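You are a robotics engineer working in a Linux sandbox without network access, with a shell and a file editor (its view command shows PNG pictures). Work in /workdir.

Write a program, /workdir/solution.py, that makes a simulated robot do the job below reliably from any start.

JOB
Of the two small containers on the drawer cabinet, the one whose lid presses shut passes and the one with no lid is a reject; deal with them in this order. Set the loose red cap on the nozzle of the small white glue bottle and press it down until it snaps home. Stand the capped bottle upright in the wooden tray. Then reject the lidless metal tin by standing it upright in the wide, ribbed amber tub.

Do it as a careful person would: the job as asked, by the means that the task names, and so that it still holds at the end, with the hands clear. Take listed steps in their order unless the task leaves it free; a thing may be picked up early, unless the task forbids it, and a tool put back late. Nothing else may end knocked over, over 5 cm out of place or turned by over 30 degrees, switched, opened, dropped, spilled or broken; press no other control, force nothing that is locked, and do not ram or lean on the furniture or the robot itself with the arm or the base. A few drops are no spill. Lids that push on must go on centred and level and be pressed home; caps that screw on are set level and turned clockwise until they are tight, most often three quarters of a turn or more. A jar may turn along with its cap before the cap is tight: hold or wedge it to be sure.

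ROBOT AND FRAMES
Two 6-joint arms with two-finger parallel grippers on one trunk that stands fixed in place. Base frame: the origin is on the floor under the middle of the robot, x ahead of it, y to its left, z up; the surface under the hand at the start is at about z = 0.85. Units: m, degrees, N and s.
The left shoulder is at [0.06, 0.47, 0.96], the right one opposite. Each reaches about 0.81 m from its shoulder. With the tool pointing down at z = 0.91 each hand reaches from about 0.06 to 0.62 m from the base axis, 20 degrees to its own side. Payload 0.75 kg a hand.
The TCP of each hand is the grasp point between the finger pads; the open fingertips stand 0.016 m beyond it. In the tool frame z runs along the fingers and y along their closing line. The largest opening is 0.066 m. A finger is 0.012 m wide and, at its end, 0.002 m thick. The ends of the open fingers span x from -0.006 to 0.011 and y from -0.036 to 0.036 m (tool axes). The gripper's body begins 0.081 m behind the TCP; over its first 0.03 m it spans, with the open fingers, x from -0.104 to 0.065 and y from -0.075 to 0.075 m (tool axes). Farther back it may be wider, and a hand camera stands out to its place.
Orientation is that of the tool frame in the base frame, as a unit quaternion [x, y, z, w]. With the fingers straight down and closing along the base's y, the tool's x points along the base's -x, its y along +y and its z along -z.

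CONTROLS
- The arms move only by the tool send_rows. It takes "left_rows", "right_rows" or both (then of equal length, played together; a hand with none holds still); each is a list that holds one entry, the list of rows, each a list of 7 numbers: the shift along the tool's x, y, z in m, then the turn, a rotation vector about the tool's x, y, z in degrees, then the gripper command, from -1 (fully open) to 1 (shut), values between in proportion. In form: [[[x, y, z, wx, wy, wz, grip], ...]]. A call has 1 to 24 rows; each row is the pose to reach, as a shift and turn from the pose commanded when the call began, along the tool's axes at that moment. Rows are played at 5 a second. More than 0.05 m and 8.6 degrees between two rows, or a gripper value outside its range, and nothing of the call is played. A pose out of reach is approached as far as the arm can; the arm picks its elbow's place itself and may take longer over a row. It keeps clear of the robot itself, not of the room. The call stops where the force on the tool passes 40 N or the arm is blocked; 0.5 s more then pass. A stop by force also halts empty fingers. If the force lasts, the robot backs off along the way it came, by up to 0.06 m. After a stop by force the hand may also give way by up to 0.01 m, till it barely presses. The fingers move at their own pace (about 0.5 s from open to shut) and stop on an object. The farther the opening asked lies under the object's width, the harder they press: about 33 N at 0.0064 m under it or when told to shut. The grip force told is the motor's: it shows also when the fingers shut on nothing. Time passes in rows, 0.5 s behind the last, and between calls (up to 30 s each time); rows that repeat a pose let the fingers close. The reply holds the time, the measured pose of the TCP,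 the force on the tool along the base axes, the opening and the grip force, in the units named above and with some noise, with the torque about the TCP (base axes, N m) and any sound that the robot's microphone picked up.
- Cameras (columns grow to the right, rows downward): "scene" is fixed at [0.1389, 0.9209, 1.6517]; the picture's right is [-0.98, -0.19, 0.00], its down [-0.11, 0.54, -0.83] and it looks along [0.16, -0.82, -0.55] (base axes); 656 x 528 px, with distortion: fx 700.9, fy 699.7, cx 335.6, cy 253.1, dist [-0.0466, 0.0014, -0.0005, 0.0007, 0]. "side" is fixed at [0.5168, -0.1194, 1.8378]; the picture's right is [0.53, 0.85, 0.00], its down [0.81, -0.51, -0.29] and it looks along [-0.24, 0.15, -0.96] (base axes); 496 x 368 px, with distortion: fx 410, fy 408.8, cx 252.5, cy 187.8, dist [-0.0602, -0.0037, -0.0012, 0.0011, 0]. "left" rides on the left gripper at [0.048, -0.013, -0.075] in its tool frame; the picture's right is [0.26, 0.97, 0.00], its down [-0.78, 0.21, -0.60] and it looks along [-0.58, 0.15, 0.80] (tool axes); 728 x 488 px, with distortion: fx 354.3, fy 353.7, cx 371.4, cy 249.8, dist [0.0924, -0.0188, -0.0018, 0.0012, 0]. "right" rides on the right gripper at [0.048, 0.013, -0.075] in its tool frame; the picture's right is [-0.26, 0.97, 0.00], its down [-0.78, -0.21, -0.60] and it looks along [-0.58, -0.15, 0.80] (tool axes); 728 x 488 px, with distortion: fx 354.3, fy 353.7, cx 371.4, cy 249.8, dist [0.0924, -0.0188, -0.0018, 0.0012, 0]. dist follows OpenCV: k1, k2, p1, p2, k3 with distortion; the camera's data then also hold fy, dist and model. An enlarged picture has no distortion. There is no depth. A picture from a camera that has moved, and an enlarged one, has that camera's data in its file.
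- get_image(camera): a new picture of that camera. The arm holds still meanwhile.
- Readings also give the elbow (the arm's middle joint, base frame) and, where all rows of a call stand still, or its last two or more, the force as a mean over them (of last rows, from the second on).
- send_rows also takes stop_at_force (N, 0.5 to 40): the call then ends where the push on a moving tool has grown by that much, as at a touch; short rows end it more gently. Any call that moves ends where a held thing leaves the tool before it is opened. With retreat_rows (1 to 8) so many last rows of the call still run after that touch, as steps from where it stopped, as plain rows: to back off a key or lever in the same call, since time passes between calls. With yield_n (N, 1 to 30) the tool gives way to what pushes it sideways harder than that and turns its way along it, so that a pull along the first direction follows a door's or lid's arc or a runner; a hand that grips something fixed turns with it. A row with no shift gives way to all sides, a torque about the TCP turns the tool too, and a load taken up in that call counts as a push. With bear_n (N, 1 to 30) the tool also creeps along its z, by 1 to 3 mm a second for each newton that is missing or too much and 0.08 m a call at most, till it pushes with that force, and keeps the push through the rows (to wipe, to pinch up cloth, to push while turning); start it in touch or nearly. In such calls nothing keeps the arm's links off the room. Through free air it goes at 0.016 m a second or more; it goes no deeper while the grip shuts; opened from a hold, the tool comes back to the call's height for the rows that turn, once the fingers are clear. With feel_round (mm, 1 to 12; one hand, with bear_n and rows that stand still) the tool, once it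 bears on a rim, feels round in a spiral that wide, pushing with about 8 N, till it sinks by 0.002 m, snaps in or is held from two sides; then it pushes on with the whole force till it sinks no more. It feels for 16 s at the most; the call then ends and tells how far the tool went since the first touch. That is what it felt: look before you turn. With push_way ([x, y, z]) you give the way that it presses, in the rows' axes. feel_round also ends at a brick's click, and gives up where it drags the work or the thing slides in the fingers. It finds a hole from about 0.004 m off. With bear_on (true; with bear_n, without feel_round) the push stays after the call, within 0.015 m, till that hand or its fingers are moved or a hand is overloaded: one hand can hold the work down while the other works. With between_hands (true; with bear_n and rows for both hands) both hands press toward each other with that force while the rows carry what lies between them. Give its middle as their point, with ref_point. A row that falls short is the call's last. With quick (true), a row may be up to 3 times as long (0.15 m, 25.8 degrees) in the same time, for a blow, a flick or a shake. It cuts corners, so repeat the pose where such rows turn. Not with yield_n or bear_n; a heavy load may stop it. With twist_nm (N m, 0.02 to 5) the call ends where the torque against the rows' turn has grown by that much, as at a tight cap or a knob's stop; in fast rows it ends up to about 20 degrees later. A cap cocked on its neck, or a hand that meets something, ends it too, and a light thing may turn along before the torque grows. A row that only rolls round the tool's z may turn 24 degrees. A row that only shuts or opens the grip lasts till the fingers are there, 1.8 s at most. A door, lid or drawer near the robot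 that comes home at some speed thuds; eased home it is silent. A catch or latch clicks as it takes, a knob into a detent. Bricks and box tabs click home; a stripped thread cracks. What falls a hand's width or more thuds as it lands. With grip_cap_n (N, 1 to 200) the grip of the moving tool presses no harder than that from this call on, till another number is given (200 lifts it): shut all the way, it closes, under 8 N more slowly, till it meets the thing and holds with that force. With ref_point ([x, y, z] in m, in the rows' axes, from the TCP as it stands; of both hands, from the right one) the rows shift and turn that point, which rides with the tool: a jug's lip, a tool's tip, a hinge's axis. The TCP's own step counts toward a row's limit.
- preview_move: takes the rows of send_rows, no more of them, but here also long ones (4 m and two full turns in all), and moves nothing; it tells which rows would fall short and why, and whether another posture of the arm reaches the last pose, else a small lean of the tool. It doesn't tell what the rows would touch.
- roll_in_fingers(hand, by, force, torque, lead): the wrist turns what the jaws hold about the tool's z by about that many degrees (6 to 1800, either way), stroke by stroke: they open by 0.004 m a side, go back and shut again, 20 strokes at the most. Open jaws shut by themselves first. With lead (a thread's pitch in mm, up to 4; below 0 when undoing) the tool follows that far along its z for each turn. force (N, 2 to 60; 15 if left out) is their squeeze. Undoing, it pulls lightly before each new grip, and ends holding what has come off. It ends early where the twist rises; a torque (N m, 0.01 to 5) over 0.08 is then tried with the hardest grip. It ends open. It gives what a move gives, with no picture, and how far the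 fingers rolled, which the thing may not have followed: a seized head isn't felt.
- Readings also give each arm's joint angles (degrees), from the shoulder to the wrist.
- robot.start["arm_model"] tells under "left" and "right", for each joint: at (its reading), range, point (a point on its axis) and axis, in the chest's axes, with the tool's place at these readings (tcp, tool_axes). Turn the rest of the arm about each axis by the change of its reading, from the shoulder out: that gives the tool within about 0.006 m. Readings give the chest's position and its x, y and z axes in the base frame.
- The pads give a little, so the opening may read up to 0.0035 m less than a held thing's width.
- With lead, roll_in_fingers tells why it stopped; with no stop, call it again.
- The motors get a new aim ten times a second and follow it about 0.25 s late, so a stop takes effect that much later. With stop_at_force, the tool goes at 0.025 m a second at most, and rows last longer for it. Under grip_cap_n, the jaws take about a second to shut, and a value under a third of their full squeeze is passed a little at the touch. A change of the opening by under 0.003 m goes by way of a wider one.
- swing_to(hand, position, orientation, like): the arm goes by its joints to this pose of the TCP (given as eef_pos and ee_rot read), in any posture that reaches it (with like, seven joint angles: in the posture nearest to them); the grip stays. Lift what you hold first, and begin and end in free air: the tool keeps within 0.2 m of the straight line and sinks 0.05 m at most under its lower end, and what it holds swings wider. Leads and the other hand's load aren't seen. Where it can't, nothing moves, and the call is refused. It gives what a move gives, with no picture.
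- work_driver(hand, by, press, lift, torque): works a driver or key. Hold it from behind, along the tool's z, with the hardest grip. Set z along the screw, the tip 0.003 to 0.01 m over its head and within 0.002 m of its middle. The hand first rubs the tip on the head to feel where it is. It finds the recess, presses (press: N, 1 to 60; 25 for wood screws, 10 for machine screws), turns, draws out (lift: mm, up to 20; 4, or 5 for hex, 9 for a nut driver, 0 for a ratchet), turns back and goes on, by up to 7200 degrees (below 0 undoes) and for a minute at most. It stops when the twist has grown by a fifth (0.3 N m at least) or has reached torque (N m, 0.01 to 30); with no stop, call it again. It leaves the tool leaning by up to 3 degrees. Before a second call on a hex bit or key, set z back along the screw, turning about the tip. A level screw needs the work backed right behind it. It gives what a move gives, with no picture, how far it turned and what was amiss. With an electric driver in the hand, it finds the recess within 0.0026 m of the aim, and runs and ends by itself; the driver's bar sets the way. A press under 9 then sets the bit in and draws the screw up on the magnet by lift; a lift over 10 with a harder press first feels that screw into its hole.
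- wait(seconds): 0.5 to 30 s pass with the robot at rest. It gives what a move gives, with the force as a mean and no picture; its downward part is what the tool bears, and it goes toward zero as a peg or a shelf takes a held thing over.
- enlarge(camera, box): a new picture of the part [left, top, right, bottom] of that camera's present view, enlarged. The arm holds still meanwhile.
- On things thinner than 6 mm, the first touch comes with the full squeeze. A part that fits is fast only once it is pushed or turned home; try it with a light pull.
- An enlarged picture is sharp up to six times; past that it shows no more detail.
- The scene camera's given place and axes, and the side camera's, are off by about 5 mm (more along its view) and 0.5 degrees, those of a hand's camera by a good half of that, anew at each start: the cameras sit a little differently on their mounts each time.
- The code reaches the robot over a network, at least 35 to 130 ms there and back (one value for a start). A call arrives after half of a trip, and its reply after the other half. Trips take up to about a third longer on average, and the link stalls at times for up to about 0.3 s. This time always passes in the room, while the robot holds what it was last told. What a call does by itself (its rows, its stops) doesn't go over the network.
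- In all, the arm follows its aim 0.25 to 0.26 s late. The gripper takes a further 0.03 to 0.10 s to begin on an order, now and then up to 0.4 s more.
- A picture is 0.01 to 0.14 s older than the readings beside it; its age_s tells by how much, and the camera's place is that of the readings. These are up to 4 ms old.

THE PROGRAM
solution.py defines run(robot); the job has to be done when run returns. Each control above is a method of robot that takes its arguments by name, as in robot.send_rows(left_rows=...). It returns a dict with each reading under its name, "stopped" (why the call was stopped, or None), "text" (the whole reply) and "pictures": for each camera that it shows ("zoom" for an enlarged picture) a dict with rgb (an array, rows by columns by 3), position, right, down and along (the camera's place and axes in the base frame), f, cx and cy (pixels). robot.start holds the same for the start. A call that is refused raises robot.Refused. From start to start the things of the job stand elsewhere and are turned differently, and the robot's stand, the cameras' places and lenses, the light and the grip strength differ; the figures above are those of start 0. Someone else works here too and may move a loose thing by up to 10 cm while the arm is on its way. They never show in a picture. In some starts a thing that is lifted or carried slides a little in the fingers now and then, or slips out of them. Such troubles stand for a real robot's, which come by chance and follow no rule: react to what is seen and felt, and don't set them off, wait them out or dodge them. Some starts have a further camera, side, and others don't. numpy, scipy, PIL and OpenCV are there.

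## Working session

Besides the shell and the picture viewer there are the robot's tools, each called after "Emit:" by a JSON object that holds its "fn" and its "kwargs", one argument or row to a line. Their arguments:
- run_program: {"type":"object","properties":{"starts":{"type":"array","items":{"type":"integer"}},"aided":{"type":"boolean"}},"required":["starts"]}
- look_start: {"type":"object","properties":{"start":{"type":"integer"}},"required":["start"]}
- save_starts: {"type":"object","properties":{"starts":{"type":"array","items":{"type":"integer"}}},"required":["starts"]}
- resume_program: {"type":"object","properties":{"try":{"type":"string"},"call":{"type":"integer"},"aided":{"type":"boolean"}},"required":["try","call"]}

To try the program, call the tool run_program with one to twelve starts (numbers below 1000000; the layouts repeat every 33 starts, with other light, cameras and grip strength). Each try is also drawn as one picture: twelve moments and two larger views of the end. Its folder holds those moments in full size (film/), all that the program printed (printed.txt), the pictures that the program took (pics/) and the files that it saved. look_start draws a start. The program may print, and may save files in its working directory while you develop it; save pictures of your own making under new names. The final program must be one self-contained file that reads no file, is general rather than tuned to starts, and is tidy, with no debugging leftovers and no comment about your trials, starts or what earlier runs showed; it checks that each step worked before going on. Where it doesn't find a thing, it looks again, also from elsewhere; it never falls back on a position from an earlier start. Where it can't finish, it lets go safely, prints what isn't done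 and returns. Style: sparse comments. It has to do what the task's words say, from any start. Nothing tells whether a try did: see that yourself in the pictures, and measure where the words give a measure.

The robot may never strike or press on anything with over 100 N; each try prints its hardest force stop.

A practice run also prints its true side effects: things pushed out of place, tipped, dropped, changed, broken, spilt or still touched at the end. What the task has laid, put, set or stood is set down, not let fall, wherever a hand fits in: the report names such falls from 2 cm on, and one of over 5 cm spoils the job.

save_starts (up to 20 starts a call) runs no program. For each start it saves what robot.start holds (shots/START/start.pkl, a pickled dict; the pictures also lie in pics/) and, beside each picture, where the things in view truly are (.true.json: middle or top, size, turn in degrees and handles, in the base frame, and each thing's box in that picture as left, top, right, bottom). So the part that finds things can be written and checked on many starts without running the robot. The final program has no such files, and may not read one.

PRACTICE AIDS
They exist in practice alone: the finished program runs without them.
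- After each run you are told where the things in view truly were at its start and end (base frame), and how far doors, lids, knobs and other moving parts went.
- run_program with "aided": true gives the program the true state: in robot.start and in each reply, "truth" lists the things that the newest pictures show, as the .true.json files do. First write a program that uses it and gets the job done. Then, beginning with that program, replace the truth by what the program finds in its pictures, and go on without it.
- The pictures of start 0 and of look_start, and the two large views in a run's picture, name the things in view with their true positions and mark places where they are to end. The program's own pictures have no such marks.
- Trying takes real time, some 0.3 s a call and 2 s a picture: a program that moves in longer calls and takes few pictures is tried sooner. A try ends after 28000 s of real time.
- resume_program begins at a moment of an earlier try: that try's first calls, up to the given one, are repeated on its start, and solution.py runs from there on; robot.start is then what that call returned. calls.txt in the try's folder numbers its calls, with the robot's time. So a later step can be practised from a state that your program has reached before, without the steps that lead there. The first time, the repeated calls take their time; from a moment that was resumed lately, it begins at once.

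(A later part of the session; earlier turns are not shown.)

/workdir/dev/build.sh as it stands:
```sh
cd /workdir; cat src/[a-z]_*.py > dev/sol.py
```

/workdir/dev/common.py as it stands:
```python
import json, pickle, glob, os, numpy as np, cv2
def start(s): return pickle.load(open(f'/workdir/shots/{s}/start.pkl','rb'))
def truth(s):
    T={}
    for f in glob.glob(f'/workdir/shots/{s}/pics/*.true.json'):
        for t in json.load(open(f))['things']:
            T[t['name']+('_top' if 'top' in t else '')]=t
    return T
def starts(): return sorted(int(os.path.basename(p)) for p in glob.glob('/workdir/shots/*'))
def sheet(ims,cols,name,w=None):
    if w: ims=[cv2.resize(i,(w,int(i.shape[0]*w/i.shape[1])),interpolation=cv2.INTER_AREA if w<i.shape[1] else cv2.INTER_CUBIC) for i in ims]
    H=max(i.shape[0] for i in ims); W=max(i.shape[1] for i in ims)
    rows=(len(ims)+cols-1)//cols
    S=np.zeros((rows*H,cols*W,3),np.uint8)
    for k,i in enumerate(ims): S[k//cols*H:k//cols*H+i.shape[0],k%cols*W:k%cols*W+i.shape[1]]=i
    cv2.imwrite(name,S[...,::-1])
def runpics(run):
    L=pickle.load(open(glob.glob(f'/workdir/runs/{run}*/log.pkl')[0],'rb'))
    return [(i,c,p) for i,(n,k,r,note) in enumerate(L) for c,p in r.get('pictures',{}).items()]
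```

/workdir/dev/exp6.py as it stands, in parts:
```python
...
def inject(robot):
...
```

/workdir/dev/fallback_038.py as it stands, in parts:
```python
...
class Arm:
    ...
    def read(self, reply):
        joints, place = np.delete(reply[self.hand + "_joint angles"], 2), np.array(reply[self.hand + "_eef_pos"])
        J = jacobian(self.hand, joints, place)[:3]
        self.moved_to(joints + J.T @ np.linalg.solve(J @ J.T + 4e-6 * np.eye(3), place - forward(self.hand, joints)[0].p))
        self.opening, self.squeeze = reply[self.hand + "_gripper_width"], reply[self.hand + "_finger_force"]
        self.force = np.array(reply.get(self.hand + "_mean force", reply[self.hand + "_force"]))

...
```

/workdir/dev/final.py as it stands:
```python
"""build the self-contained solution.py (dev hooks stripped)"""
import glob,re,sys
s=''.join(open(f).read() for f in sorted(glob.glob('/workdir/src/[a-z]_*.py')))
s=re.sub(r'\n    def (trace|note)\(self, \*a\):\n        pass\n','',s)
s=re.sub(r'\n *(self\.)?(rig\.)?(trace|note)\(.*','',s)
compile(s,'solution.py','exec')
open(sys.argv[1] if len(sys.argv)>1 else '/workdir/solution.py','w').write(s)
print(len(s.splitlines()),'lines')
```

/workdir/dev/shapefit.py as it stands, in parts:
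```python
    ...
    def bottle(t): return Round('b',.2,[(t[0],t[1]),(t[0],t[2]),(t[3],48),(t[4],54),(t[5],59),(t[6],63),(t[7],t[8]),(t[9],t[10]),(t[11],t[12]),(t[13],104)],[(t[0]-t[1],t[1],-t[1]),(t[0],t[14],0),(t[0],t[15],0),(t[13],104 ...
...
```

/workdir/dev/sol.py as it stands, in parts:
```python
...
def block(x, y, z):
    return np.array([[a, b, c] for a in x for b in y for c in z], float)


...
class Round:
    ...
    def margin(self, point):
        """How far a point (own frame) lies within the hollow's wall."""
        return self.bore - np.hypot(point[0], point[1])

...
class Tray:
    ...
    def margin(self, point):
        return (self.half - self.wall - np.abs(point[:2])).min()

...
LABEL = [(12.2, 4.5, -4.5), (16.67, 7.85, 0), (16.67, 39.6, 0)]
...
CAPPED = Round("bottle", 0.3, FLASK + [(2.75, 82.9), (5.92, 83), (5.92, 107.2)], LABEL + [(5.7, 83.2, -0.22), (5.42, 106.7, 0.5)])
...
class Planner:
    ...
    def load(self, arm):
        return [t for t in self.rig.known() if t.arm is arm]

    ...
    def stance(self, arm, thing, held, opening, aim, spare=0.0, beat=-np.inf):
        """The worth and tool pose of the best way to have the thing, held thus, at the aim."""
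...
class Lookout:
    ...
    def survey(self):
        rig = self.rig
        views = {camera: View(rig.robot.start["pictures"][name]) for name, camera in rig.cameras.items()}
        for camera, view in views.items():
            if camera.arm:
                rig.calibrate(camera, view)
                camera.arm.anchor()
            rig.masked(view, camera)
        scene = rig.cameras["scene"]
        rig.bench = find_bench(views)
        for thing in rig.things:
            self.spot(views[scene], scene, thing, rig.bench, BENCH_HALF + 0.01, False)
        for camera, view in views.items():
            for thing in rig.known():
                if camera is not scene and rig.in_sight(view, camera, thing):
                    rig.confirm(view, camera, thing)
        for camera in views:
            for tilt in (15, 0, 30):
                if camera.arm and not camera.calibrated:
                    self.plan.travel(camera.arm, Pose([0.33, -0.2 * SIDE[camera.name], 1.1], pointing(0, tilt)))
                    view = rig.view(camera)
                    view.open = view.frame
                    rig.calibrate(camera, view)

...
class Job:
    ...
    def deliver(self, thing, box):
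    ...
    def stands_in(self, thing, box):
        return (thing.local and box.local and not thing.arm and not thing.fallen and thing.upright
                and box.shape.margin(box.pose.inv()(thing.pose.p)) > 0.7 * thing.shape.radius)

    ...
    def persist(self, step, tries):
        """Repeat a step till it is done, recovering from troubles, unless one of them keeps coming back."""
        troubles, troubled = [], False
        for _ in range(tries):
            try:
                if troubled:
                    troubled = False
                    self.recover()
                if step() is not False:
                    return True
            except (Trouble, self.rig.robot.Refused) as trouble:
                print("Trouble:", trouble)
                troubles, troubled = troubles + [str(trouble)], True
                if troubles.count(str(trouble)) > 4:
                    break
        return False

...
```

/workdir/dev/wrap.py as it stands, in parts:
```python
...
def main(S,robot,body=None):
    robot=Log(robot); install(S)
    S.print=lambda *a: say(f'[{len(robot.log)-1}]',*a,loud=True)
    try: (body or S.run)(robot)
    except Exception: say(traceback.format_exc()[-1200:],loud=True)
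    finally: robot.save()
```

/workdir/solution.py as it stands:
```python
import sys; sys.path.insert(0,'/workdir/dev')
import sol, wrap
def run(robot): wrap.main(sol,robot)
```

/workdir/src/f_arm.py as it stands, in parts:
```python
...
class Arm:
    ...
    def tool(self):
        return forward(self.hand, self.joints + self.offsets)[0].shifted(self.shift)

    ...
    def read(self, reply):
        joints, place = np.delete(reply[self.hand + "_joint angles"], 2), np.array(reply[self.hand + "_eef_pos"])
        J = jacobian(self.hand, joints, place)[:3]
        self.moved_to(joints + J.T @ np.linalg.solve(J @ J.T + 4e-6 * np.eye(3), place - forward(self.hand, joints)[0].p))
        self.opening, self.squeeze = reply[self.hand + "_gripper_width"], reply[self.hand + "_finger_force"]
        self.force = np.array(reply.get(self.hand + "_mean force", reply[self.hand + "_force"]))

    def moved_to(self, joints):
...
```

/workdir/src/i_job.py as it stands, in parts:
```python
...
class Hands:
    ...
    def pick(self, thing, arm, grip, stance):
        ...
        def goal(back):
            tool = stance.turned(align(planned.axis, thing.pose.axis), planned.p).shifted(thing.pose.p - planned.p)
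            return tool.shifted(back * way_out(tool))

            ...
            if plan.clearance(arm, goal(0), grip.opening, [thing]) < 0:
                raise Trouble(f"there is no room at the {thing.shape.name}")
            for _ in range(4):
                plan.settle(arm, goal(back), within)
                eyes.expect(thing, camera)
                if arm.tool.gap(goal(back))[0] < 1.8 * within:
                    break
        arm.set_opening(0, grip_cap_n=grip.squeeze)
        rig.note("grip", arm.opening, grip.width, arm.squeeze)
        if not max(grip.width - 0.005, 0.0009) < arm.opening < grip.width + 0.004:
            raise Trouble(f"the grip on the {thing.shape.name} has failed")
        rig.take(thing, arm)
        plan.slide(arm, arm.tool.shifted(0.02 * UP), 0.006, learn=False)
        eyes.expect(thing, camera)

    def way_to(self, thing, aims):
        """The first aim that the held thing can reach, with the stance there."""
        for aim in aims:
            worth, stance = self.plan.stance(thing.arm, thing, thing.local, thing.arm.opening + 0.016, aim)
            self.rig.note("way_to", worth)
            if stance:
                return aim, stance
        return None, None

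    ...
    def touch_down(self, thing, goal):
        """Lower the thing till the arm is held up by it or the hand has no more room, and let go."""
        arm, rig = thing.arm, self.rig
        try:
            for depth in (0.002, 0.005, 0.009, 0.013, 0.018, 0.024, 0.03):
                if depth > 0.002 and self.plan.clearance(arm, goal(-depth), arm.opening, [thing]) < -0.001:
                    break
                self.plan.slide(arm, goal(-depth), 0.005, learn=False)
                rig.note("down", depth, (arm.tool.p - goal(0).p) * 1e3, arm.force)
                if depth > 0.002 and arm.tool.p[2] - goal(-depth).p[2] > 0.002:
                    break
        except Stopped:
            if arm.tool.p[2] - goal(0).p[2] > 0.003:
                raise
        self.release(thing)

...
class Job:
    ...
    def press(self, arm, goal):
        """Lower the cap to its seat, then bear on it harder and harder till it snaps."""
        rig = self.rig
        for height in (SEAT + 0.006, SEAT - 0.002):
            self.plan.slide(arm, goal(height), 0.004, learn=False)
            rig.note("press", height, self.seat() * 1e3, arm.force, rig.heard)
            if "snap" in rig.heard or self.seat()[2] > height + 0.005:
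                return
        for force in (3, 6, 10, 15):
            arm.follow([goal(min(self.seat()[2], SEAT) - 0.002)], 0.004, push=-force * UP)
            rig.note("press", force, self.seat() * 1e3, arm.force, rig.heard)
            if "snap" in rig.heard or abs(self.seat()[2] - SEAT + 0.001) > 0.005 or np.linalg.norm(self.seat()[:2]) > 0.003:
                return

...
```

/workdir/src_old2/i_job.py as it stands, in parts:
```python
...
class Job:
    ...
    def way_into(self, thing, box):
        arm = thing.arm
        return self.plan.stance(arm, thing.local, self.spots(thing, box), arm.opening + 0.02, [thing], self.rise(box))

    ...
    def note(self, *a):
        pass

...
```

View /workdir/runs/038_start148/film.png

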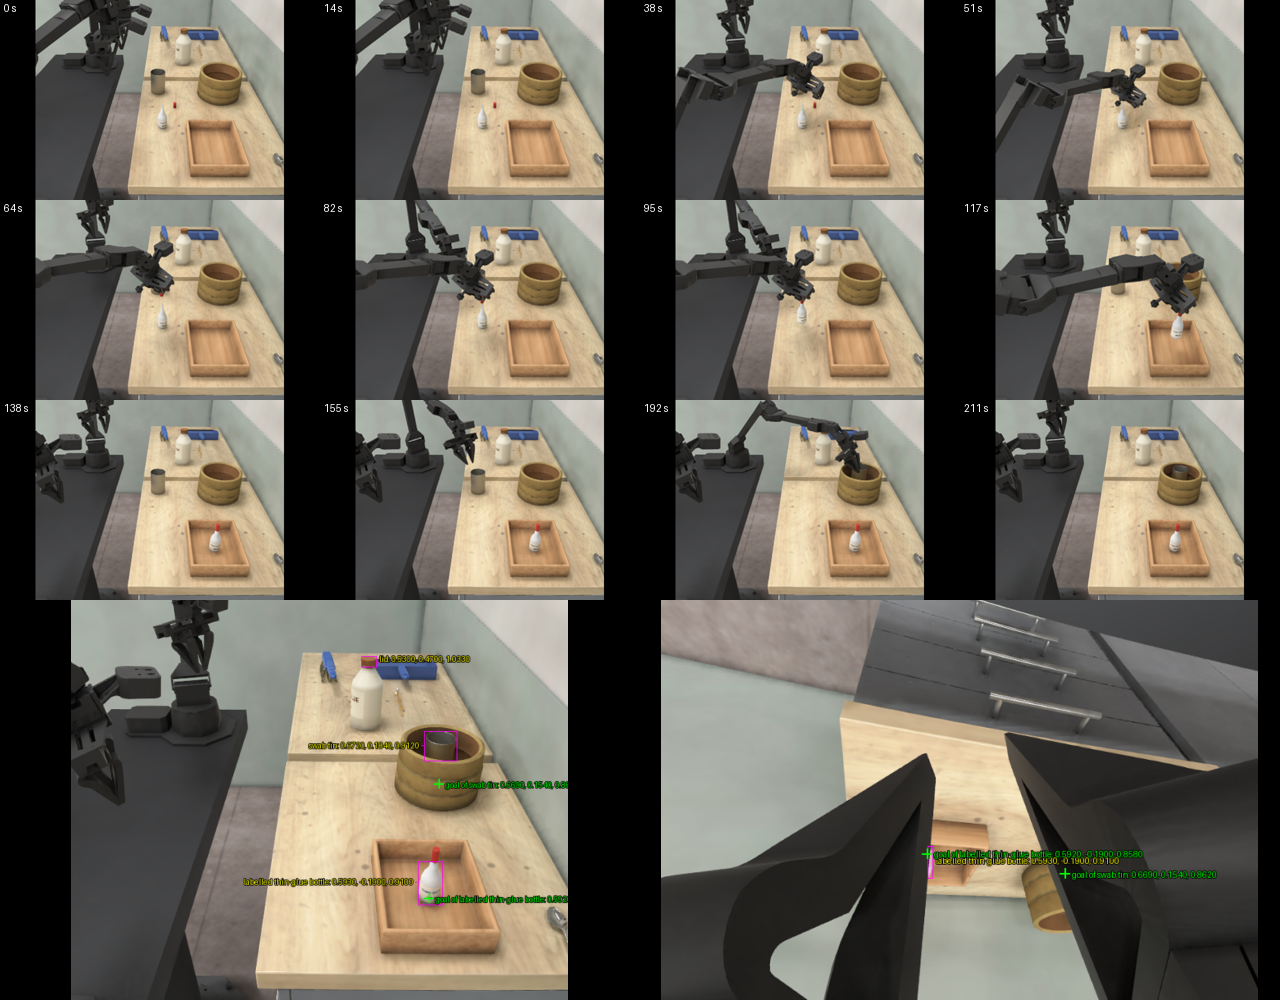

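```bash
cd /workdir; cat src/a_geom.py; sed -n '1,65p;96,142p' src/b_shapes.py; cat src/e_bodies.py
```

```text
"""Cap the glue bottle, stand it in the tray, then stand the open tin in the tub."""
from functools import lru_cache

import cv2
import numpy as np
from scipy.linalg import eigvalsh
from scipy.ndimage import gaussian_filter, maximum_filter
from scipy.spatial.transform import Rotation

MM = 1e-3
TABLE = 0.85
UP = np.array([0.0, 0.0, 1.0])
SIDE = {"left": -1, "right": 1}


class Trouble(Exception):
    """A step has gone wrong."""


class Stopped(Trouble):
    """The robot ended a move early."""


# ---------------------------------------------------------------- geometry

def unit(v):
    return v / np.maximum(np.linalg.norm(v, axis=-1, keepdims=True), 1e-12)


def turn(vector):
    return Rotation.from_rotvec(vector).as_matrix()


def rotvec(R):
    return Rotation.from_matrix(R).as_rotvec()


def rot_y(a):
    c, s = np.cos(a), np.sin(a)
    return np.array([[c, 0, s], [0, 1, 0], [-s, 0, c]])


def rot_z(a):
    c, s = np.cos(a), np.sin(a)
    return np.array([[c, -s, 0], [s, c, 0], [0, 0, 1]])


def angle(a, b):
    return np.degrees(np.arccos(np.clip(unit(a) @ unit(b), -1, 1)))


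def align(a, b):
    """The smallest rotation that takes direction a to direction b."""
    return turn(unit(np.cross(a, b)) * np.radians(angle(a, b)))


def pointing(yaw, tilt):
    """Tool axes with a level closing line, leaning from straight down toward yaw (degrees)."""
    return rot_z(np.radians(yaw)) @ rot_y(np.radians(180 - tilt))


class Pose:
    def __init__(self, p, R=None):
        self.p = np.array(p, float)
        self.R = np.eye(3) if R is None else R

    def __mul__(self, other):
        return Pose(self.p + self.R @ other.p, self.R @ other.R)

    def __call__(self, points):
        return self.p + np.asarray(points, float) @ self.R.T

    def inv(self):
        return Pose(-self.R.T @ self.p, self.R.T)

    def shifted(self, shift):
        return Pose(self.p + shift, self.R)

    def turned(self, R, about):
        return Pose(about + R @ (self.p - about), R @ self.R)

    def toward(self, other, t):
        return Pose(self.p + t * (other.p - self.p), turn(t * rotvec(other.R @ self.R.T)) @ self.R)

    def gap(self, other):
        return np.linalg.norm(other.p - self.p), np.degrees(np.linalg.norm(rotvec(other.R @ self.R.T)))

    @property
    def axis(self):
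        return self.R[:, 2]


# ---------------------------------------------------------------- the robot's shape

UPPER_ARM, FOREARM, WRIST_TO_TCP = np.array([0.05955, 0, 0.3]), 0.3, 0.1997
JOINT_LOW = np.array([-170, -95, 6, -170, -100, -170])
JOINT_HIGH = np.array([170, 68, 170, 170, 120, 170])
FULL_OPEN, REACH = 0.066, 0.579


def shoulder(hand):
    return np.array([0.06, -0.47 * SIDE[hand], 0.96])


def forward(hand, joints):
    """Tool pose, elbow and wrist for six joint angles."""
    q, s = np.radians(joints), SIDE[hand]
    R = rot_z(s * q[0]) @ rot_y(q[1])
    elbow = shoulder(hand) + R @ UPPER_ARM
    R = R @ rot_y(q[2])
    wrist = elbow + FOREARM * R[:, 2]
    R = R @ rot_z(s * q[3]) @ rot_y(q[4]) @ rot_z(s * q[5])
    return Pose(wrist + WRIST_TO_TCP * R[:, 2], R), elbow, wrist


def inverse(hand, tool, near=None):
    """Elbow-up joint angles for a tool pose, or None beyond reach."""
    s, upper = SIDE[hand], np.linalg.norm(UPPER_ARM)
    w = tool.p - WRIST_TO_TCP * tool.axis - shoulder(hand)
    d = np.linalg.norm(w)
    if not 0.1 < d < upper + FOREARM - 1e-4:
        return None
    waist, line = np.arctan2(w[1], w[0]), np.arctan2(np.hypot(w[0], w[1]), w[2])
    lift = line - np.arccos((upper ** 2 + d * d - FOREARM ** 2) / (2 * upper * d))
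    lift -= np.arctan2(UPPER_ARM[0], UPPER_ARM[2])
    fore = line + np.arccos((FOREARM ** 2 + d * d - upper ** 2) / (2 * FOREARM * d))
    M = (rot_z(waist) @ rot_y(fore)).T @ tool.R
    options = [np.degrees([s * waist, lift, fore - lift, s * np.arctan2(k * M[1, 2], k * M[0, 2]),
                           k * np.arccos(np.clip(M[2, 2], -1, 1)), s * np.arctan2(k * M[2, 1], -k * M[2, 0])])
               for k in (1, -1)]
    return options[0] if near is None else min(options, key=lambda q: np.abs(q - near).sum())


def jacobian(hand, joints, point):
    """How a point that rides with the tool shifts (m) and turns (rad) for a degree of each joint."""
    tool, elbow, wrist = forward(hand, joints)
    s, across = SIDE[hand], rot_z(SIDE[hand] * np.radians(joints[0]))[:, 1]
    pitch = tool.R @ rot_z(-s * np.radians(joints[5]))[:, 1]
    axes = np.radians([s * UP, across, across, s * unit(wrist - elbow), pitch, s * tool.axis])
    return np.c_[np.cross(axes, point - np.array([shoulder(hand)] * 2 + [elbow] + [wrist] * 3)), axes].T


def stretch(hand, tool):
    return np.linalg.norm(tool.p - WRIST_TO_TCP * tool.axis - shoulder(hand))


def within_reach(hand, tool, pivot):
    """The pose, leaned about the pivot as far as it takes to bring the wrist within reach."""
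    for _ in range(4):
        wrist, excess = tool.p - WRIST_TO_TCP * tool.axis, stretch(hand, tool) - REACH
        if excess < 1e-5:
            break
        lever = np.cross(wrist - pivot, unit(shoulder(hand) - wrist))
        tool = tool.turned(turn(unit(lever) * min(excess / max(np.linalg.norm(lever), 0.02), 0.2)), pivot)
    return tool


def within_limits(hand, tool):
    """The pose, turned about its own point as far as it takes to bring the joints within their ranges."""
    for _ in range(6):
        joints = inverse(hand, tool)
        if joints is None or ((joints > JOINT_LOW + 2) & (joints < JOINT_HIGH - 2)).all():
            break
        tool = Pose(tool.p, forward(hand, np.clip(joints, JOINT_LOW + 4, JOINT_HIGH - 4))[0].R)
    return tool


def block(x, y, z):
    return np.array([[a, b, c] for a in x for b in y for c in z], float)


def hand_parts(hand, opening):
    """Eight corners for each convex part of the hand, fingers first, in the tool frame."""
    half, eye = opening / MM / 2, 13 * SIDE[hand]
    parts = []
    for s in (-1, 1):
        tip = block((-2.6, 7.8), (s * half, s * (half + 2.4)), (16,))
        root = block((-25.5, 24), (s * (half + 5), s * (half + 30)), (-50,))
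        parts.append(np.stack([tip, root], 1).reshape(8, 3))
    parts += [block((-27, 32), (s * (half + 5), s * (half + 28)), (-50, -75)) for s in (-1, 1)]
    parts += [block((-20, 30), (-77, 77), (-75, -105)), block((25, 67), (eye - 11, eye + 11), (-74, -98)),
              block((-36, 28), (-27, 27), (-105, -140)), block((-32, 32), (-32, 32), (-140, -230)),
              block((-113, -36), (-27, 27), (-106, -148))]
    return np.array(parts) * MM


@lru_cache(maxsize=None)
def hand_points(hand, opening):
    """Points that cover the fingers, and points that cover the rest of the hand."""
    points = []
    for k, part in enumerate(hand_parts(hand, opening)):
        c = part.reshape(2, 2, 2, 3)
        spans = [np.ptp(c, axis=i).max() for i in range(3)]
        t = [np.linspace(0, 1, int(span / (0.009 if k < 2 else 0.016)) + 2) for span in spans]
        w = [np.c_[1 - u, u] for u in t]
        grid = np.einsum("ai,bj,ck,ijkx->abcx", *w, c)
        skin = np.ones(grid.shape[:3], bool)
        skin[1:-1, 1:-1, 1:-1] = False
        points.append(grid[skin])
    return np.vstack(points[:2]), np.vstack(points[2:])


def arm_balls(hand, joints):
    """Centres and radii of balls that cover the arm up to the wrist."""
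    _, elbow, wrist = forward(hand, joints)
    t = np.linspace(0, 1, 11)[:, None]
    centres = np.vstack([shoulder(hand) + t * (elbow - shoulder(hand)), elbow + t * (wrist - elbow)])
    return centres, np.r_[np.full(9, 0.05), np.full(4, 0.07), np.full(9, 0.045)]


# ---------------------------------------------------------------- the things' shapes

class Round:
    """A solid of revolution about z, standing on z = 0, in mm: profile and hollow are (r, z); rings are
    (r, z, rounding), where a rounded rim faces up (+) or down (-) and shows only in outline."""

    def __init__(self, name, error, profile, rings, hollow=None):
        self.name, self.error = name, error * MM
        self.bore, self.floor = np.array(hollow or (0, 0)) * MM
        self.profile = np.array(profile, float) * MM
        self.rings = np.array(rings, float) * MM
        self.radius, self.height = self.profile.max(0)
        length = np.r_[0, np.cumsum(np.linalg.norm(np.diff(self.profile, axis=0), axis=1))]
        at = (np.arange(48) + 0.5) / 48 * length[-1]
        line = lambda s: np.c_[np.interp(s, length, self.profile[:, 0]), np.interp(s, length, self.profile[:, 1])]
        slope = unit(line(at + 0.2 * MM) - line(at - 0.2 * MM))
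        self.side, self.side_normal = line(at), np.c_[slope[:, 1], -slope[:, 0]]

    def width_at(self, z):
        return np.interp(z, self.profile[:, 1], self.profile[:, 0])

    def margin(self, point):
        """How far a point (own frame) lies within the hollow's wall."""
        return self.bore - np.hypot(point[0], point[1])

    def distance(self, points):
        """Roughly how far points (own frame) lie outside the solid; negative inside."""
        r, z = np.hypot(points[..., 0], points[..., 1]), points[..., 2]
        out, over = r - self.width_at(z), np.maximum(z - self.height, -z)
        solid = np.where((out > 0) & (over > 0), np.hypot(out, over), np.maximum(out, over))
        if not self.bore:
            return solid
        inside = np.minimum(np.hypot(self.bore - r, np.maximum(over, 0)), z - self.floor)
        return np.where((r < self.bore) & (z > self.floor), inside, solid)

    def edges(self, eye):
        """Points on the outline and the rims as seen from eye, each with the normal of its plane of sight."""
        d, bearing = np.hypot(eye[0], eye[1]) + 1e-9, np.arctan2(eye[1], eye[0])
        (r, z), (nr, nz) = self.side.T, self.side_normal.T
        cos = (nr * r - nz * (eye[2] - z)) / (np.maximum(nr, 1e-6) * d)
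        ok = np.abs(cos) < 0.98
        points, normals = [], []
        for s in (-1, 1):
            a = bearing + s * np.arccos(cos[ok])
            points.append(np.c_[r[ok] * np.cos(a), r[ok] * np.sin(a), z[ok]])
            normals.append(np.c_[nr[ok] * np.cos(a), nr[ok] * np.sin(a), nz[ok]])
        for radius, height, rounding in self.rings:
            a = np.linspace(0, 2 * np.pi, int(np.clip(48 * radius / self.radius, 12, 48)), endpoint=False)
            ring = np.c_[radius * np.cos(a), radius * np.sin(a), np.full(len(a), height)]
            normal = unit(np.cross(np.c_[-np.sin(a), np.cos(a), 0 * a], ring - eye))
            normal *= np.sign((normal * ring)[:, :2].sum(1, keepdims=True) + 1e-12)
            ok = normal[:, 2] * rounding >= 0
            points.append((ring + abs(rounding) * normal)[ok])
            normals.append(normal[ok])
        return np.vstack(points), np.vstack(normals)

    def hull(self):
        a = np.linspace(0, 2 * np.pi, 16, endpoint=False)
        z = np.linspace(0, self.height, int(self.height / 0.015) + 2)
        r = self.width_at(z)[:, None]
        return np.stack([r * np.cos(a), r * np.sin(a), z[:, None] + 0 * a], -1).reshape(-1, 3)




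class Fingers:
    """The edges by which a hand's camera sees its own fingertips, in the tool frame."""
    radius, height = 0.03, 0.0
    CORNERS = np.array([[-18.2, 4.3, -29], [-2.4, 0, 16], [7.4, 0, 16], [7.4, 2.4, 16], [16.6, 21.4, -29]]) * MM

    def __init__(self, opening):
        t = np.linspace(0.08, 0.92, 12)[:, None]
        points, ways, outward = [], [], []
        for s in (-1, 1):
            corners = (self.CORNERS + [0, opening / 2, 0]) * [1, s, 1]
            for i, out in ((0, [-1, -s, 0]), (1, [0, -s, 1]), (3, [1, 0, 1])):
                points.append(corners[i] + t * (corners[i + 1] - corners[i]))
                ways.append(np.tile(corners[i + 1] - corners[i], (12, 1)))
                outward.append(np.tile(out, (12, 1)))
        self.points, self.ways, self.outward = np.vstack(points), np.vstack(ways), np.vstack(outward)

    def distance(self, points):
        return np.ones(points.shape[:-1])

    def edges(self, eye):
        normals = unit(np.cross(self.ways, self.points - eye))
        return self.points, normals * np.sign((normals * self.outward).sum(1, keepdims=True))


FLASK = [(16.67, 4), (16.67, 43.5), (15.57, 48), (14.15, 54), (11.65, 59), (9.4, 63), (6.88, 68.3), (6.47, 75.4), (2.95, 79.9)]
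LABEL = [(12.2, 4.5, -4.5), (16.67, 7.85, 0), (16.67, 39.6, 0)]
CAP = Round("cap", 0.08, [(5.92, 0), (5.92, 24.2)], [(5.7, 0.22, -0.22), (5.42, 23.7, 0.5)])
BOTTLE = Round("bottle", 0.2, FLASK + [(1.35, 104)], LABEL + [(1.35, 104, 0)])
CAPPED = Round("bottle", 0.3, FLASK + [(2.75, 82.9), (5.92, 83), (5.92, 107.2)], LABEL + [(5.7, 83.2, -0.22), (5.42, 106.7, 0.5)])
TIN = Round("tin", 0.35, [(31.76, 2), (31.76, 100)], [(29.8, 2, -2), (30.8, 100, 0)])
TUB = Round("tub", 1.0, [(92, 3), (91.5, 39), (90.2, 76), (87.7, 113), (85, 115)],
            [(90, 3, -2), (91.5, 41, 0), (90.2, 77.7, 0), (87.7, 113.3, 0), (75.7, 113.3, 0)], (75, 12))
TRAY = Tray()
MOUTH = {CAP: -1, TIN: 1}
SEAT = 0.083
BENCH, BENCH_HALF = np.array([0.55, -0.06, TABLE]), np.array([0.26, 0.3])


def lies(R):
    return abs(R[2, 2]) < 0.7


def rest_height(shape, R):
    """How high the middle of a thing is over what it rests on."""
    return shape.radius if lies(R) else shape.height / 2


# ---------------------------------------------------------------- what is where

class Body:
    """A camera or a thing, placed in the room or riding with an arm; slot is its place in the filter's state."""

    def __init__(self, slot, local=None, arm=None, pivot=(0, 0, 0)):
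        self.slot, self.local, self.arm, self.pivot = slot, local, arm, np.array(pivot, float)

    @property
    def pose(self):
        return self.arm.tool * self.local if self.arm else self.local

    @property
    def middle(self):
        return self.pose(self.pivot)

    def motion(self, point):
        """How a point of this body shifts and turns with the filter's state."""
        M, R = np.zeros((6, STATE)), self.arm.tool.R if self.arm else np.eye(3)
        M[:, self.slot] = np.block([[R, np.cross(R.T, point - self.middle).T], [0 * R, R]])
        if self.arm:
            M += self.arm.motion(point)
        return M

    def correct(self, step):
        self.local = self.local.turned(turn(step[3:]), self.local(self.pivot)).shifted(step[:3])


class Thing(Body):
    def __init__(self, slot, shape):
        super().__init__(slot)
        self.last, self.fallen = None, False
        self.reshape(shape)

    def reshape(self, shape):
        self.shape, self.pivot = shape, shape.height / 2 * UP

    @property
    def play(self):
        """The covariance of a slide in the fingers or a push along the bench."""
        if self.arm:
            return freedom(0.004, 8)
        return freedom([0.005, 0.005, 0], [0, 0, 5]) if self.upright else freedom([0.005, 0.005, 0.002], [2, 2, 5])

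    @property
    def upright(self):
        return angle(self.pose.axis, UP) < 12


class Camera(Body):
    def __init__(self, slot, name, picture, arm):
        self.name, self.lens = name, View(picture)
        super().__init__(slot, arm.tool.inv() * self.lens.pose if arm else self.lens.pose, arm)
        self.told, self.calibrated = self.local, False


STATE = 72
SLOTS = [slice(0, 9), slice(9, 18)] + [slice(k, k + 6) for k in range(18, STATE, 6)]


class Filter:
    """A Kalman filter over the arms' errors, the cameras' mounts and the things' poses."""

    def __init__(self):
        self.spread = np.zeros((STATE, STATE))

    def reset(self, slot, doubt):
        self.spread[slot], self.spread[:, slot] = 0, 0
        self.loosen(slot, doubt)

    def loosen(self, slot, doubt):
        self.spread[slot, slot] += doubt

    def redefine(self, slot, H):
        """Let the slot's state be this function of the old state."""
        T = np.eye(STATE)
        T[slot] = H
        self.spread = self.doubt(T)

    def doubt(self, H):
        return H @ self.spread @ H.T

    def update(self, H, miss, noise):
        gain = np.linalg.solve(self.doubt(H) + noise, H @ self.spread).T
        keep = np.eye(STATE) - gain @ H
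        self.spread = keep @ self.spread @ keep.T + gain @ noise @ gain.T
        return gain @ miss


def measurement(view, thing, fit):
    """The fitted pose less the expected one, and the covariance of the fit."""
    shape, pose = thing.shape, thing.pose
    sight = fit.pose(thing.pivot) - view.pose.p
    far, sight = np.linalg.norm(sight), unit(sight)
    error = np.hypot(shape.error, 0.45 * far / view.f) / max(fit.support, 0.3)
    noise = 4 * fit.scatter
    noise[:3, :3] += (error + 0.0004 * far) ** 2 * np.eye(3)
    noise[:3, :3] += (far * error / max(shape.radius, 0.3 * shape.height) / max(fit.seen, 0.1)) ** 2 * np.outer(sight, sight)
    slant = error / max(shape.height, shape.radius) * (2.5 if shape is CAP else 1)
    noise[3:, 3:] += (2.5 * slant / max(fit.seen, 0.1)) ** 2 * (np.eye(3) - np.outer(sight, sight))
    noise[3:, 3:] += (1.5 * slant) ** 2 / max(fit.seen, 0.1) * np.outer(sight, sight)
    if shape is TRAY:
        lean = rotvec(fit.pose.R @ pose.R.T)
    else:
        lean = rotvec(align(pose.axis, fit.pose.axis))
        noise[3:, 3:] += 100 * np.outer(pose.axis, pose.axis)
    return np.r_[fit.pose(thing.pivot) - thing.middle, lean] + fit.pull, noise
```

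```bash
cd /workdir; python -m pyflakes dev/fallback_038.py 2>&1 | head; python - <<'E'
import ast,re,collections
s=open('/workdir/dev/fallback_038.py').read(); t=ast.parse(s)
names=collections.Counter(re.findall(r'[A-Za-z_]\w*',s))
for n in ast.walk(t):
    if isinstance(n,(ast.FunctionDef,ast.ClassDef)) and names[n.name]<2: print('unused def',n.name)
    if isinstance(n,ast.FunctionDef):
        st={x.id for x in ast.walk(n) if isinstance(x,ast.Name) and isinstance(x.ctx,ast.Store)}|{a.arg for a in n.args.args}
        ld={x.id for x in ast.walk(n) if isinstance(x,ast.Name) and isinstance(x.ctx,ast.Load)}
        if st-ld-{'_','self'}: print(n.name,st-ld-{'_','self'})
    if isinstance(n,ast.Attribute) and isinstance(n.ctx,ast.Store) and len(re.findall(r'\.'+n.attr+r'\b',s))<2: print('unused attr',n.attr)
for n in t.body:
    if isinstance(n,ast.Assign):
        for x in ast.walk(n):
            if isinstance(x,ast.Name) and isinstance(x.ctx,ast.Store) and names[x.id]<2: print('unused const',x.id)
print(max(map(len,s.splitlines())), sum(len(l)>125 for l in s.splitlines()))
E
```

```text
python3.13: No module named pyflakes
unused def __mul__
unused def __call__
way_to {'worth'}
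touch_down {'rig'}
unused attr force
unused attr rgb
133 4
```

```bash
cd /workdir; grep -n "^\[" runs/034_start104/log.txt | sed -n '/pick tin/,$p' | cut -c1-150 | head -24; cd dev; python - <<'E'
import pickle,numpy as np
np.set_printoptions(precision=3,suppress=True)
for run in ('034_start104','038_start149'):
    L=pickle.load(open(f'/workdir/runs/{run}/log.pkl','rb'))
    k=[i for i,l in enumerate(L) if 'left the tool' in str(l[2].get('stopped'))]
    print(run,k)
    for i in range(k[0]-4,k[0]+5):
        n,a,o,_=L[i]; t=[t for t in o.get('truth',[]) if t['name']=='swab tin']
        print(i,n,np.array(o.get('left_eef_pos')),o.get('left_gripper_width'),o.get('heard'),[(x['centre'],x['tilt']) for x in t])
E
```

```text
112:[81] >> pick tin t=72
125:[97] grip 0.0045 0.0047 27.1
127:[99] << pick tin None tub[-1.7  1.2  0.6] tray[-4.   1.7 -0. ] tin[-3.8  4.1  1.2] bottle[-4.6  2.2  1.6]
128:[99] >> set_down tin t=83
129:[99] way_to 0.0157
130:[100] STOPPED stopped in row 11 (left hand): the held thing left the tool; the commanded pose is now the measured one
131:[100] SOUND thud
132:[101] Trouble: stopped in row 11 (left hand): the held thing left the tool; the commanded pose is now the measured one
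133:[101] >> recover  t=84
134:[103] << recover  None tub[-1.7  1.2  0.6] tray[-4.   1.7 -0. ] bottle[-4.6  2.2  1.6]
135:[103] >> locate tin t=84
178:[119] >> inspect tin t=215
187:[124] << inspect tin False tub[-1.7  1.2  0.6] tray[-4.   1.7 -0. ] tin[-26.7 -76.1 825.8] bottle[-4.6  2.2  1.6]
201:[133] >> inspect tin t=284
210:[138] << inspect tin False tub[-1.6  1.3  0.6] tray[-4.   1.9 -0. ] tin[-55.2 -58.4 844. ] bottle[-4.5  2.4  1.6]
226:[144] >> inspect tin t=351
233:[148] << inspect tin False tub[-1.6  1.3  0.6] tray[-4.   1.9 -0. ] tin[ -27.2 -146.7  825.8] bottle[-4.5  2.4  1.6]
259:[160] << locate tin False tub[-1.6  1.3  0.6] tray[-4.   1.9 -0. ] bottle[-4.5  2.4  1.6]
260:[160] Trouble: the tin is not to be found
261:[160] >> recover  t=444
262:[161] << recover  None tub[-1.6  1.3  0.6] tray[-4.   1.9 -0. ] bottle[-4.5  2.4  1.6]
263:[161] >> locate tin t=444
360:[206] << locate tin False tub[-1.6  1.3  0.6] tray[-4.   1.9 -0. ] bottle[-4.5  2.4  1.6]
361:[206] Trouble: the tin is not to be found
034_start104 [100]
96 enlarge None None None [([0.311, 0.109, 0.9], 0)]
97 send_rows [0.291 0.094 0.949] 0.0045 None [([0.315, 0.105, 0.901], 2)]
98 send_rows [0.291 0.093 0.965] 0.0044 None [([0.316, 0.105, 0.916], 2)]
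99 enlarge None None None [([0.316, 0.105, 0.916], 2)]
100 send_rows [0.293 0.093 1.078] 0.0001 thud [([0.253, -0.041, 0.074], 47)]
101 swing_to [0.293 0.092 1.077] 0.0001 None [([0.278, -0.058, 0.056], 14)]
102 wait [0.293 0.092 1.077] 0.0001 None [([0.278, -0.058, 0.056], 14)]
103 send_rows [0.293 0.092 1.078] 0.0178 None [([0.278, -0.058, 0.056], 14)]
104 get_image None None None [([0.278, -0.058, 0.056], 14)]
038_start149 [78]
74 enlarge None None None [([0.439, 0.117, 0.9], 0)]
75 send_rows [0.469 0.135 0.96 ] 0.0047 None [([0.442, 0.111, 0.901], 2)]
76 send_rows [0.467 0.134 0.975] 0.0046 None [([0.439, 0.112, 0.915], 2)]
77 enlarge None None None [([0.439, 0.112, 0.915], 2)]
78 send_rows [0.464 0.132 1.081] 0.0 None [([0.505, 0.127, 0.9], 0)]
79 swing_to [0.464 0.132 1.081] 0.0 None [([0.505, 0.127, 0.9], 0)]
80 wait [0.464 0.132 1.081] 0.0 None [([0.505, 0.127, 0.9], 0)]
81 send_rows [0.464 0.132 1.081] 0.0184 None [([0.505, 0.127, 0.9], 0)]
82 get_image None None None [([0.505, 0.127, 0.9], 0)]
```

```bash
cd /workdir; python - <<'E'
def sub(p,a,b):
    s=open(p).read(); assert a in s,(p,a); open(p,'w').write(s.replace(a,b))
sub('src/i_job.py','''            worth, stance = self.plan.stance(thing.arm, thing, thing.local, thing.arm.opening + 0.016, aim)
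            self.rig.note("way_to", worth)
            if stance:
''','''            if stance := self.plan.stance(thing.arm, thing, thing.local, thing.arm.opening + 0.016, aim)[1]:
''')
sub('src/i_job.py','''        arm, rig = thing.arm, self.rig
        try:''','''        arm = thing.arm
        try:''')
sub('src/i_job.py','rig.note("down", depth, (arm.tool.p - goal(0).p) * 1e3, arm.force)','self.rig.note("down", depth, (arm.tool.p - goal(0).p) * 1e3)')
sub('src/i_job.py',' * 1e3, arm.force, rig.heard)',' * 1e3, rig.heard)')
sub('src/i_job.py','grip.width, arm.squeeze)','grip.width)')
sub('src/f_arm.py','''        self.opening, self.squeeze = reply[self.hand + "_gripper_width"], reply[self.hand + "_finger_force"]
        self.force = np.array(reply.get(self.hand + "_mean force", reply[self.hand + "_force"]))
''','''        self.opening = reply[self.hand + "_gripper_width"]
''')
sub('dev/final.py',"compile(s,","s=s.replace('self.rgb, self.frame = rgb, self.open','self.frame = self.open')\ncompile(s,")
E
python dev/final.py /tmp/f.py; grep -n "squeeze\|\.force\|\.rgb\|note\|trace" /tmp/f.py; grep -n "#" /tmp/f.py; awk 'length>125{print FILENAME": "FNR": "$0}' /tmp/f.py; grep -n "get_image\|\"wait\"\|swing_to\|\.start" /tmp/f.py
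```

```text
1915 lines
1146:    def __init__(self, point, pad, tilt, width, opening, cost, squeeze=200):
1149:        self.width, self.opening, self.cost, self.squeeze = width, opening, cost, squeeze
1573:        arm.set_opening(0, grip_cap_n=grip.squeeze)
24:# ---------------------------------------------------------------- geometry
93:# ---------------------------------------------------------------- the robot's shape
211:# ---------------------------------------------------------------- the things' shapes
353:# ---------------------------------------------------------------- pictures
702:# ---------------------------------------------------------------- what is where
811:# ---------------------------------------------------------------- moving an arm
930:# ---------------------------------------------------------------- looking
1141:# ---------------------------------------------------------------- planning
1378:# ---------------------------------------------------------------- finding things
1522:# ---------------------------------------------------------------- handling things
1681:# ---------------------------------------------------------------- the job
/tmp/f.py: 330: FLASK = [(16.67, 4), (16.67, 43.5), (15.57, 48), (14.15, 54), (11.65, 59), (9.4, 63), (6.88, 68.3), (6.47, 75.4), (2.95, 79.9)]
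/tmp/f.py: 334: CAPPED = Round("bottle", 0.3, FLASK + [(2.75, 82.9), (5.92, 83), (5.92, 107.2)], LABEL + [(5.7, 83.2, -0.22), (5.42, 106.7, 0.5)])
/tmp/f.py: 1530:         offsets = [p for p in block(*[np.arange(-3, 4) * step] * 2, (0,)) if box.shape.margin(p) > thing.shape.radius + 0.012]
/tmp/f.py: 1851:                  ("the bottle is not in the tray", self.stands_in(rig.bottle, rig.tray), lambda: self.deliver(rig.bottle, rig.tray)),
887:        self.rig.call("swing_to", hand=self.hand, position=self.command.p.tolist(),
942:            arm.read(robot.start)
944:        pictures = robot.start["pictures"]
965:            picture = self.call("get_image", camera=camera.name)["pictures"][camera.name]
1386:        views = {camera: View(rig.robot.start["pictures"][name]) for name, camera in rig.cameras.items()}
1858:        rig.call("wait", seconds=2)
```

```bash
cd /workdir/dev; python - <<'E'
from viz import *
print([s for s in starts() if 'side' not in start(s)['pictures']])
import os
print([d[14:] for d in sorted(glob.glob('/workdir/runs/03[4-8]*')) if os.path.exists(d+'/log.txt') and ' side ' not in open(d+'/log.txt').read()])
E
cat exp6.py; cat plan.json
```

```text
[]
[]
"""fault injection; PLAN maps layout -> fault"""
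import sol, wrap, numpy as np, json
from common import truth
def layout(robot):
    T={t['name']:t for t in robot.start['truth'] if 'centre' in t}
    d=lambda s: sum(np.linalg.norm(np.array(T[n]['centre'])-truth(s)[n]['centre']) for n in ('swab tin','labelled thin-glue bottle') if n in T and n in truth(s))
    return min(range(23),key=d)
def inject(robot):
    fault=json.load(open('/workdir/dev/plan.json')).get(str(layout(robot))); state={'n':0}
    if not fault: return
    send=sol.Arm.send; travel=sol.Planner.travel
    if fault[0]=='drop':
        todo=sol.Job.to_do; keep={'tin':('tin',),'cap':('cap is',),'bottle':('bottle',)}[fault[1]]
        sol.Job.to_do=lambda s:[x for x in todo(s) if any(w in x[0] for w in keep)]
        _,kind,k,frac=fault[:4]; tilt=fault[4] if len(fault)>4 else None
        def faulty(arm,commands,**o):
            load=[t for t in arm.rig.known() if t.arm is arm]
            if load and load[0].shape.name==kind and state['n']<k:
                state['n']+=1
                if state['n']==k:
                    send(arm,commands[:int(frac*len(commands))+1])
                    if tilt:
                        t=arm.tool.turned(sol.turn(np.radians(tilt)),arm.tool.p); arm.follow(sol.straight(arm.tool,t),.02)
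                    wrap.say('DROP from',load[0].pose.p*1e3,loud=True)
                    arm.set_opening(arm.opening+.016); arm.set_opening(0)
                    return 'the held thing left the tool'
            return send(arm,commands,**o)
        sol.Arm.send=faulty
    if fault[0]=='drop' and fault[2]==7:
        press=sol.Job.press; sol.Arm.send=send
        def p(job,arm,goal):
            if state['n']: return press(job,arm,goal)
            state['n']=1; arm.set_opening(arm.opening+.016); job.plan.slide(arm,arm.tool.shifted(.035*sol.UP)); arm.set_opening(0); raise sol.Stopped('left the tool')
        sol.Job.press=p
    if fault[0]=='move':
        todo=sol.Job.to_do
        if fault[1] in('cap','bottle'): sol.Job.to_do=lambda s:todo(s)[:1] if 'cap' in todo(s)[0][0] else []
        _,kind,when,d=fault
        def before(cls,name,test):
            fn=getattr(cls,name)
            def g(s,*a,**k):
                if not state['n'] and test(s,*a):
                    state['n']=1; t=getattr(s.rig,kind); t.local=t.local.shifted(np.r_[d,0]); wrap.say('MOVED',kind,loud=True)
                return fn(s,*a,**k)
            setattr(cls,name,g)
        if when=='pick': before(sol.Job,'fetch_cap',lambda s:True)
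        if when=='cap': before(sol.Job,'cap_bottle',lambda s:s.rig.cap.arm)
        if when=='down': before(sol.Hands,'set_down',lambda s,t,aims,box=None:box and box.shape.name==kind)
def run(robot):
    inject(robot); wrap.main(sol,robot)
{"8":["drop","cap",7,1.0],"3":["move","tray","down",[0.04,-0.05]],"5":["move","tub","down",[-0.04,0.05]]}
```

```bash
cd /workdir; python - <<'E'
def sub(p,a,b):
    s=open(p).read(); assert a in s,(p,a); open(p,'w').write(s.replace(a,b))
sub('src/i_job.py','except (Trouble, self.rig.robot.Refused) as trouble:','except Exception as trouble:')
sub('src/i_job.py','''                print("Trouble:", trouble)
''','''                print("Trouble:", trouble)
                self.rig.note("error", type(trouble).__name__)
''')
sub('src/b_shapes.py','''FLASK = [(16.67, 4), (16.67, 43.5), (15.57, 48), (14.15, 54), (11.65, 59), (9.4, 63), (6.88, 68.3), (6.47, 75.4), (2.95, 79.9)]''',
'''FLASK = [(16.67, 4), (16.67, 43.5), (15.57, 48), (14.15, 54), (11.65, 59), (9.4, 63), (6.88, 68.3), (6.47, 75.4),
         (2.95, 79.9)]''')
sub('src/b_shapes.py','''(5.92, 107.2)], LABEL + [''','''(5.92, 107.2)],
               LABEL + [''')
sub('src/i_job.py','''        offsets = [p for p in block(*[np.arange(-3, 4) * step] * 2, (0,)) if box.shape.margin(p) > thing.shape.radius + 0.012]
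''','''        grid = block(*[np.arange(-3, 4) * step] * 2, (0,))
        offsets = [p for p in grid if box.shape.margin(p) > thing.shape.radius + 0.012]
''')
sub('src/i_job.py','''        rig = self.rig
        steps = [("the cap is not on the bottle", rig.bottle.shape is CAPPED, self.cap_bottle),
                 ("the bottle is not in the tray", self.stands_in(rig.bottle, rig.tray), lambda: self.deliver(rig.bottle, rig.tray)),
                 ("the tin is not in the tub", self.stands_in(rig.tin, rig.tub), lambda: self.deliver(rig.tin, rig.tub))]
''','''        bottle, tray, tin, tub = self.rig.bottle, self.rig.tray, self.rig.tin, self.rig.tub
        steps = [("the cap is not on the bottle", bottle.shape is CAPPED, self.cap_bottle),
                 ("the bottle is not in the tray", self.stands_in(bottle, tray), lambda: self.deliver(bottle, tray)),
                 ("the tin is not in the tub", self.stands_in(tin, tub), lambda: self.deliver(tin, tub))]
''')
E
sh dev/build.sh; cat > dev/exp9.py <<'E'
"""without the side camera, with the faults of plan.json"""
import sol, wrap, exp6
def run(robot):
    robot.start['pictures'].pop('side',None)
    exp6.inject(robot); wrap.main(sol,robot)
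E
echo '{}' > dev/plan.json; printf "import sys; sys.path.insert(0,'/workdir/dev')\nfrom exp9 import run\n" > solution.py
```

```text
(no output)
```

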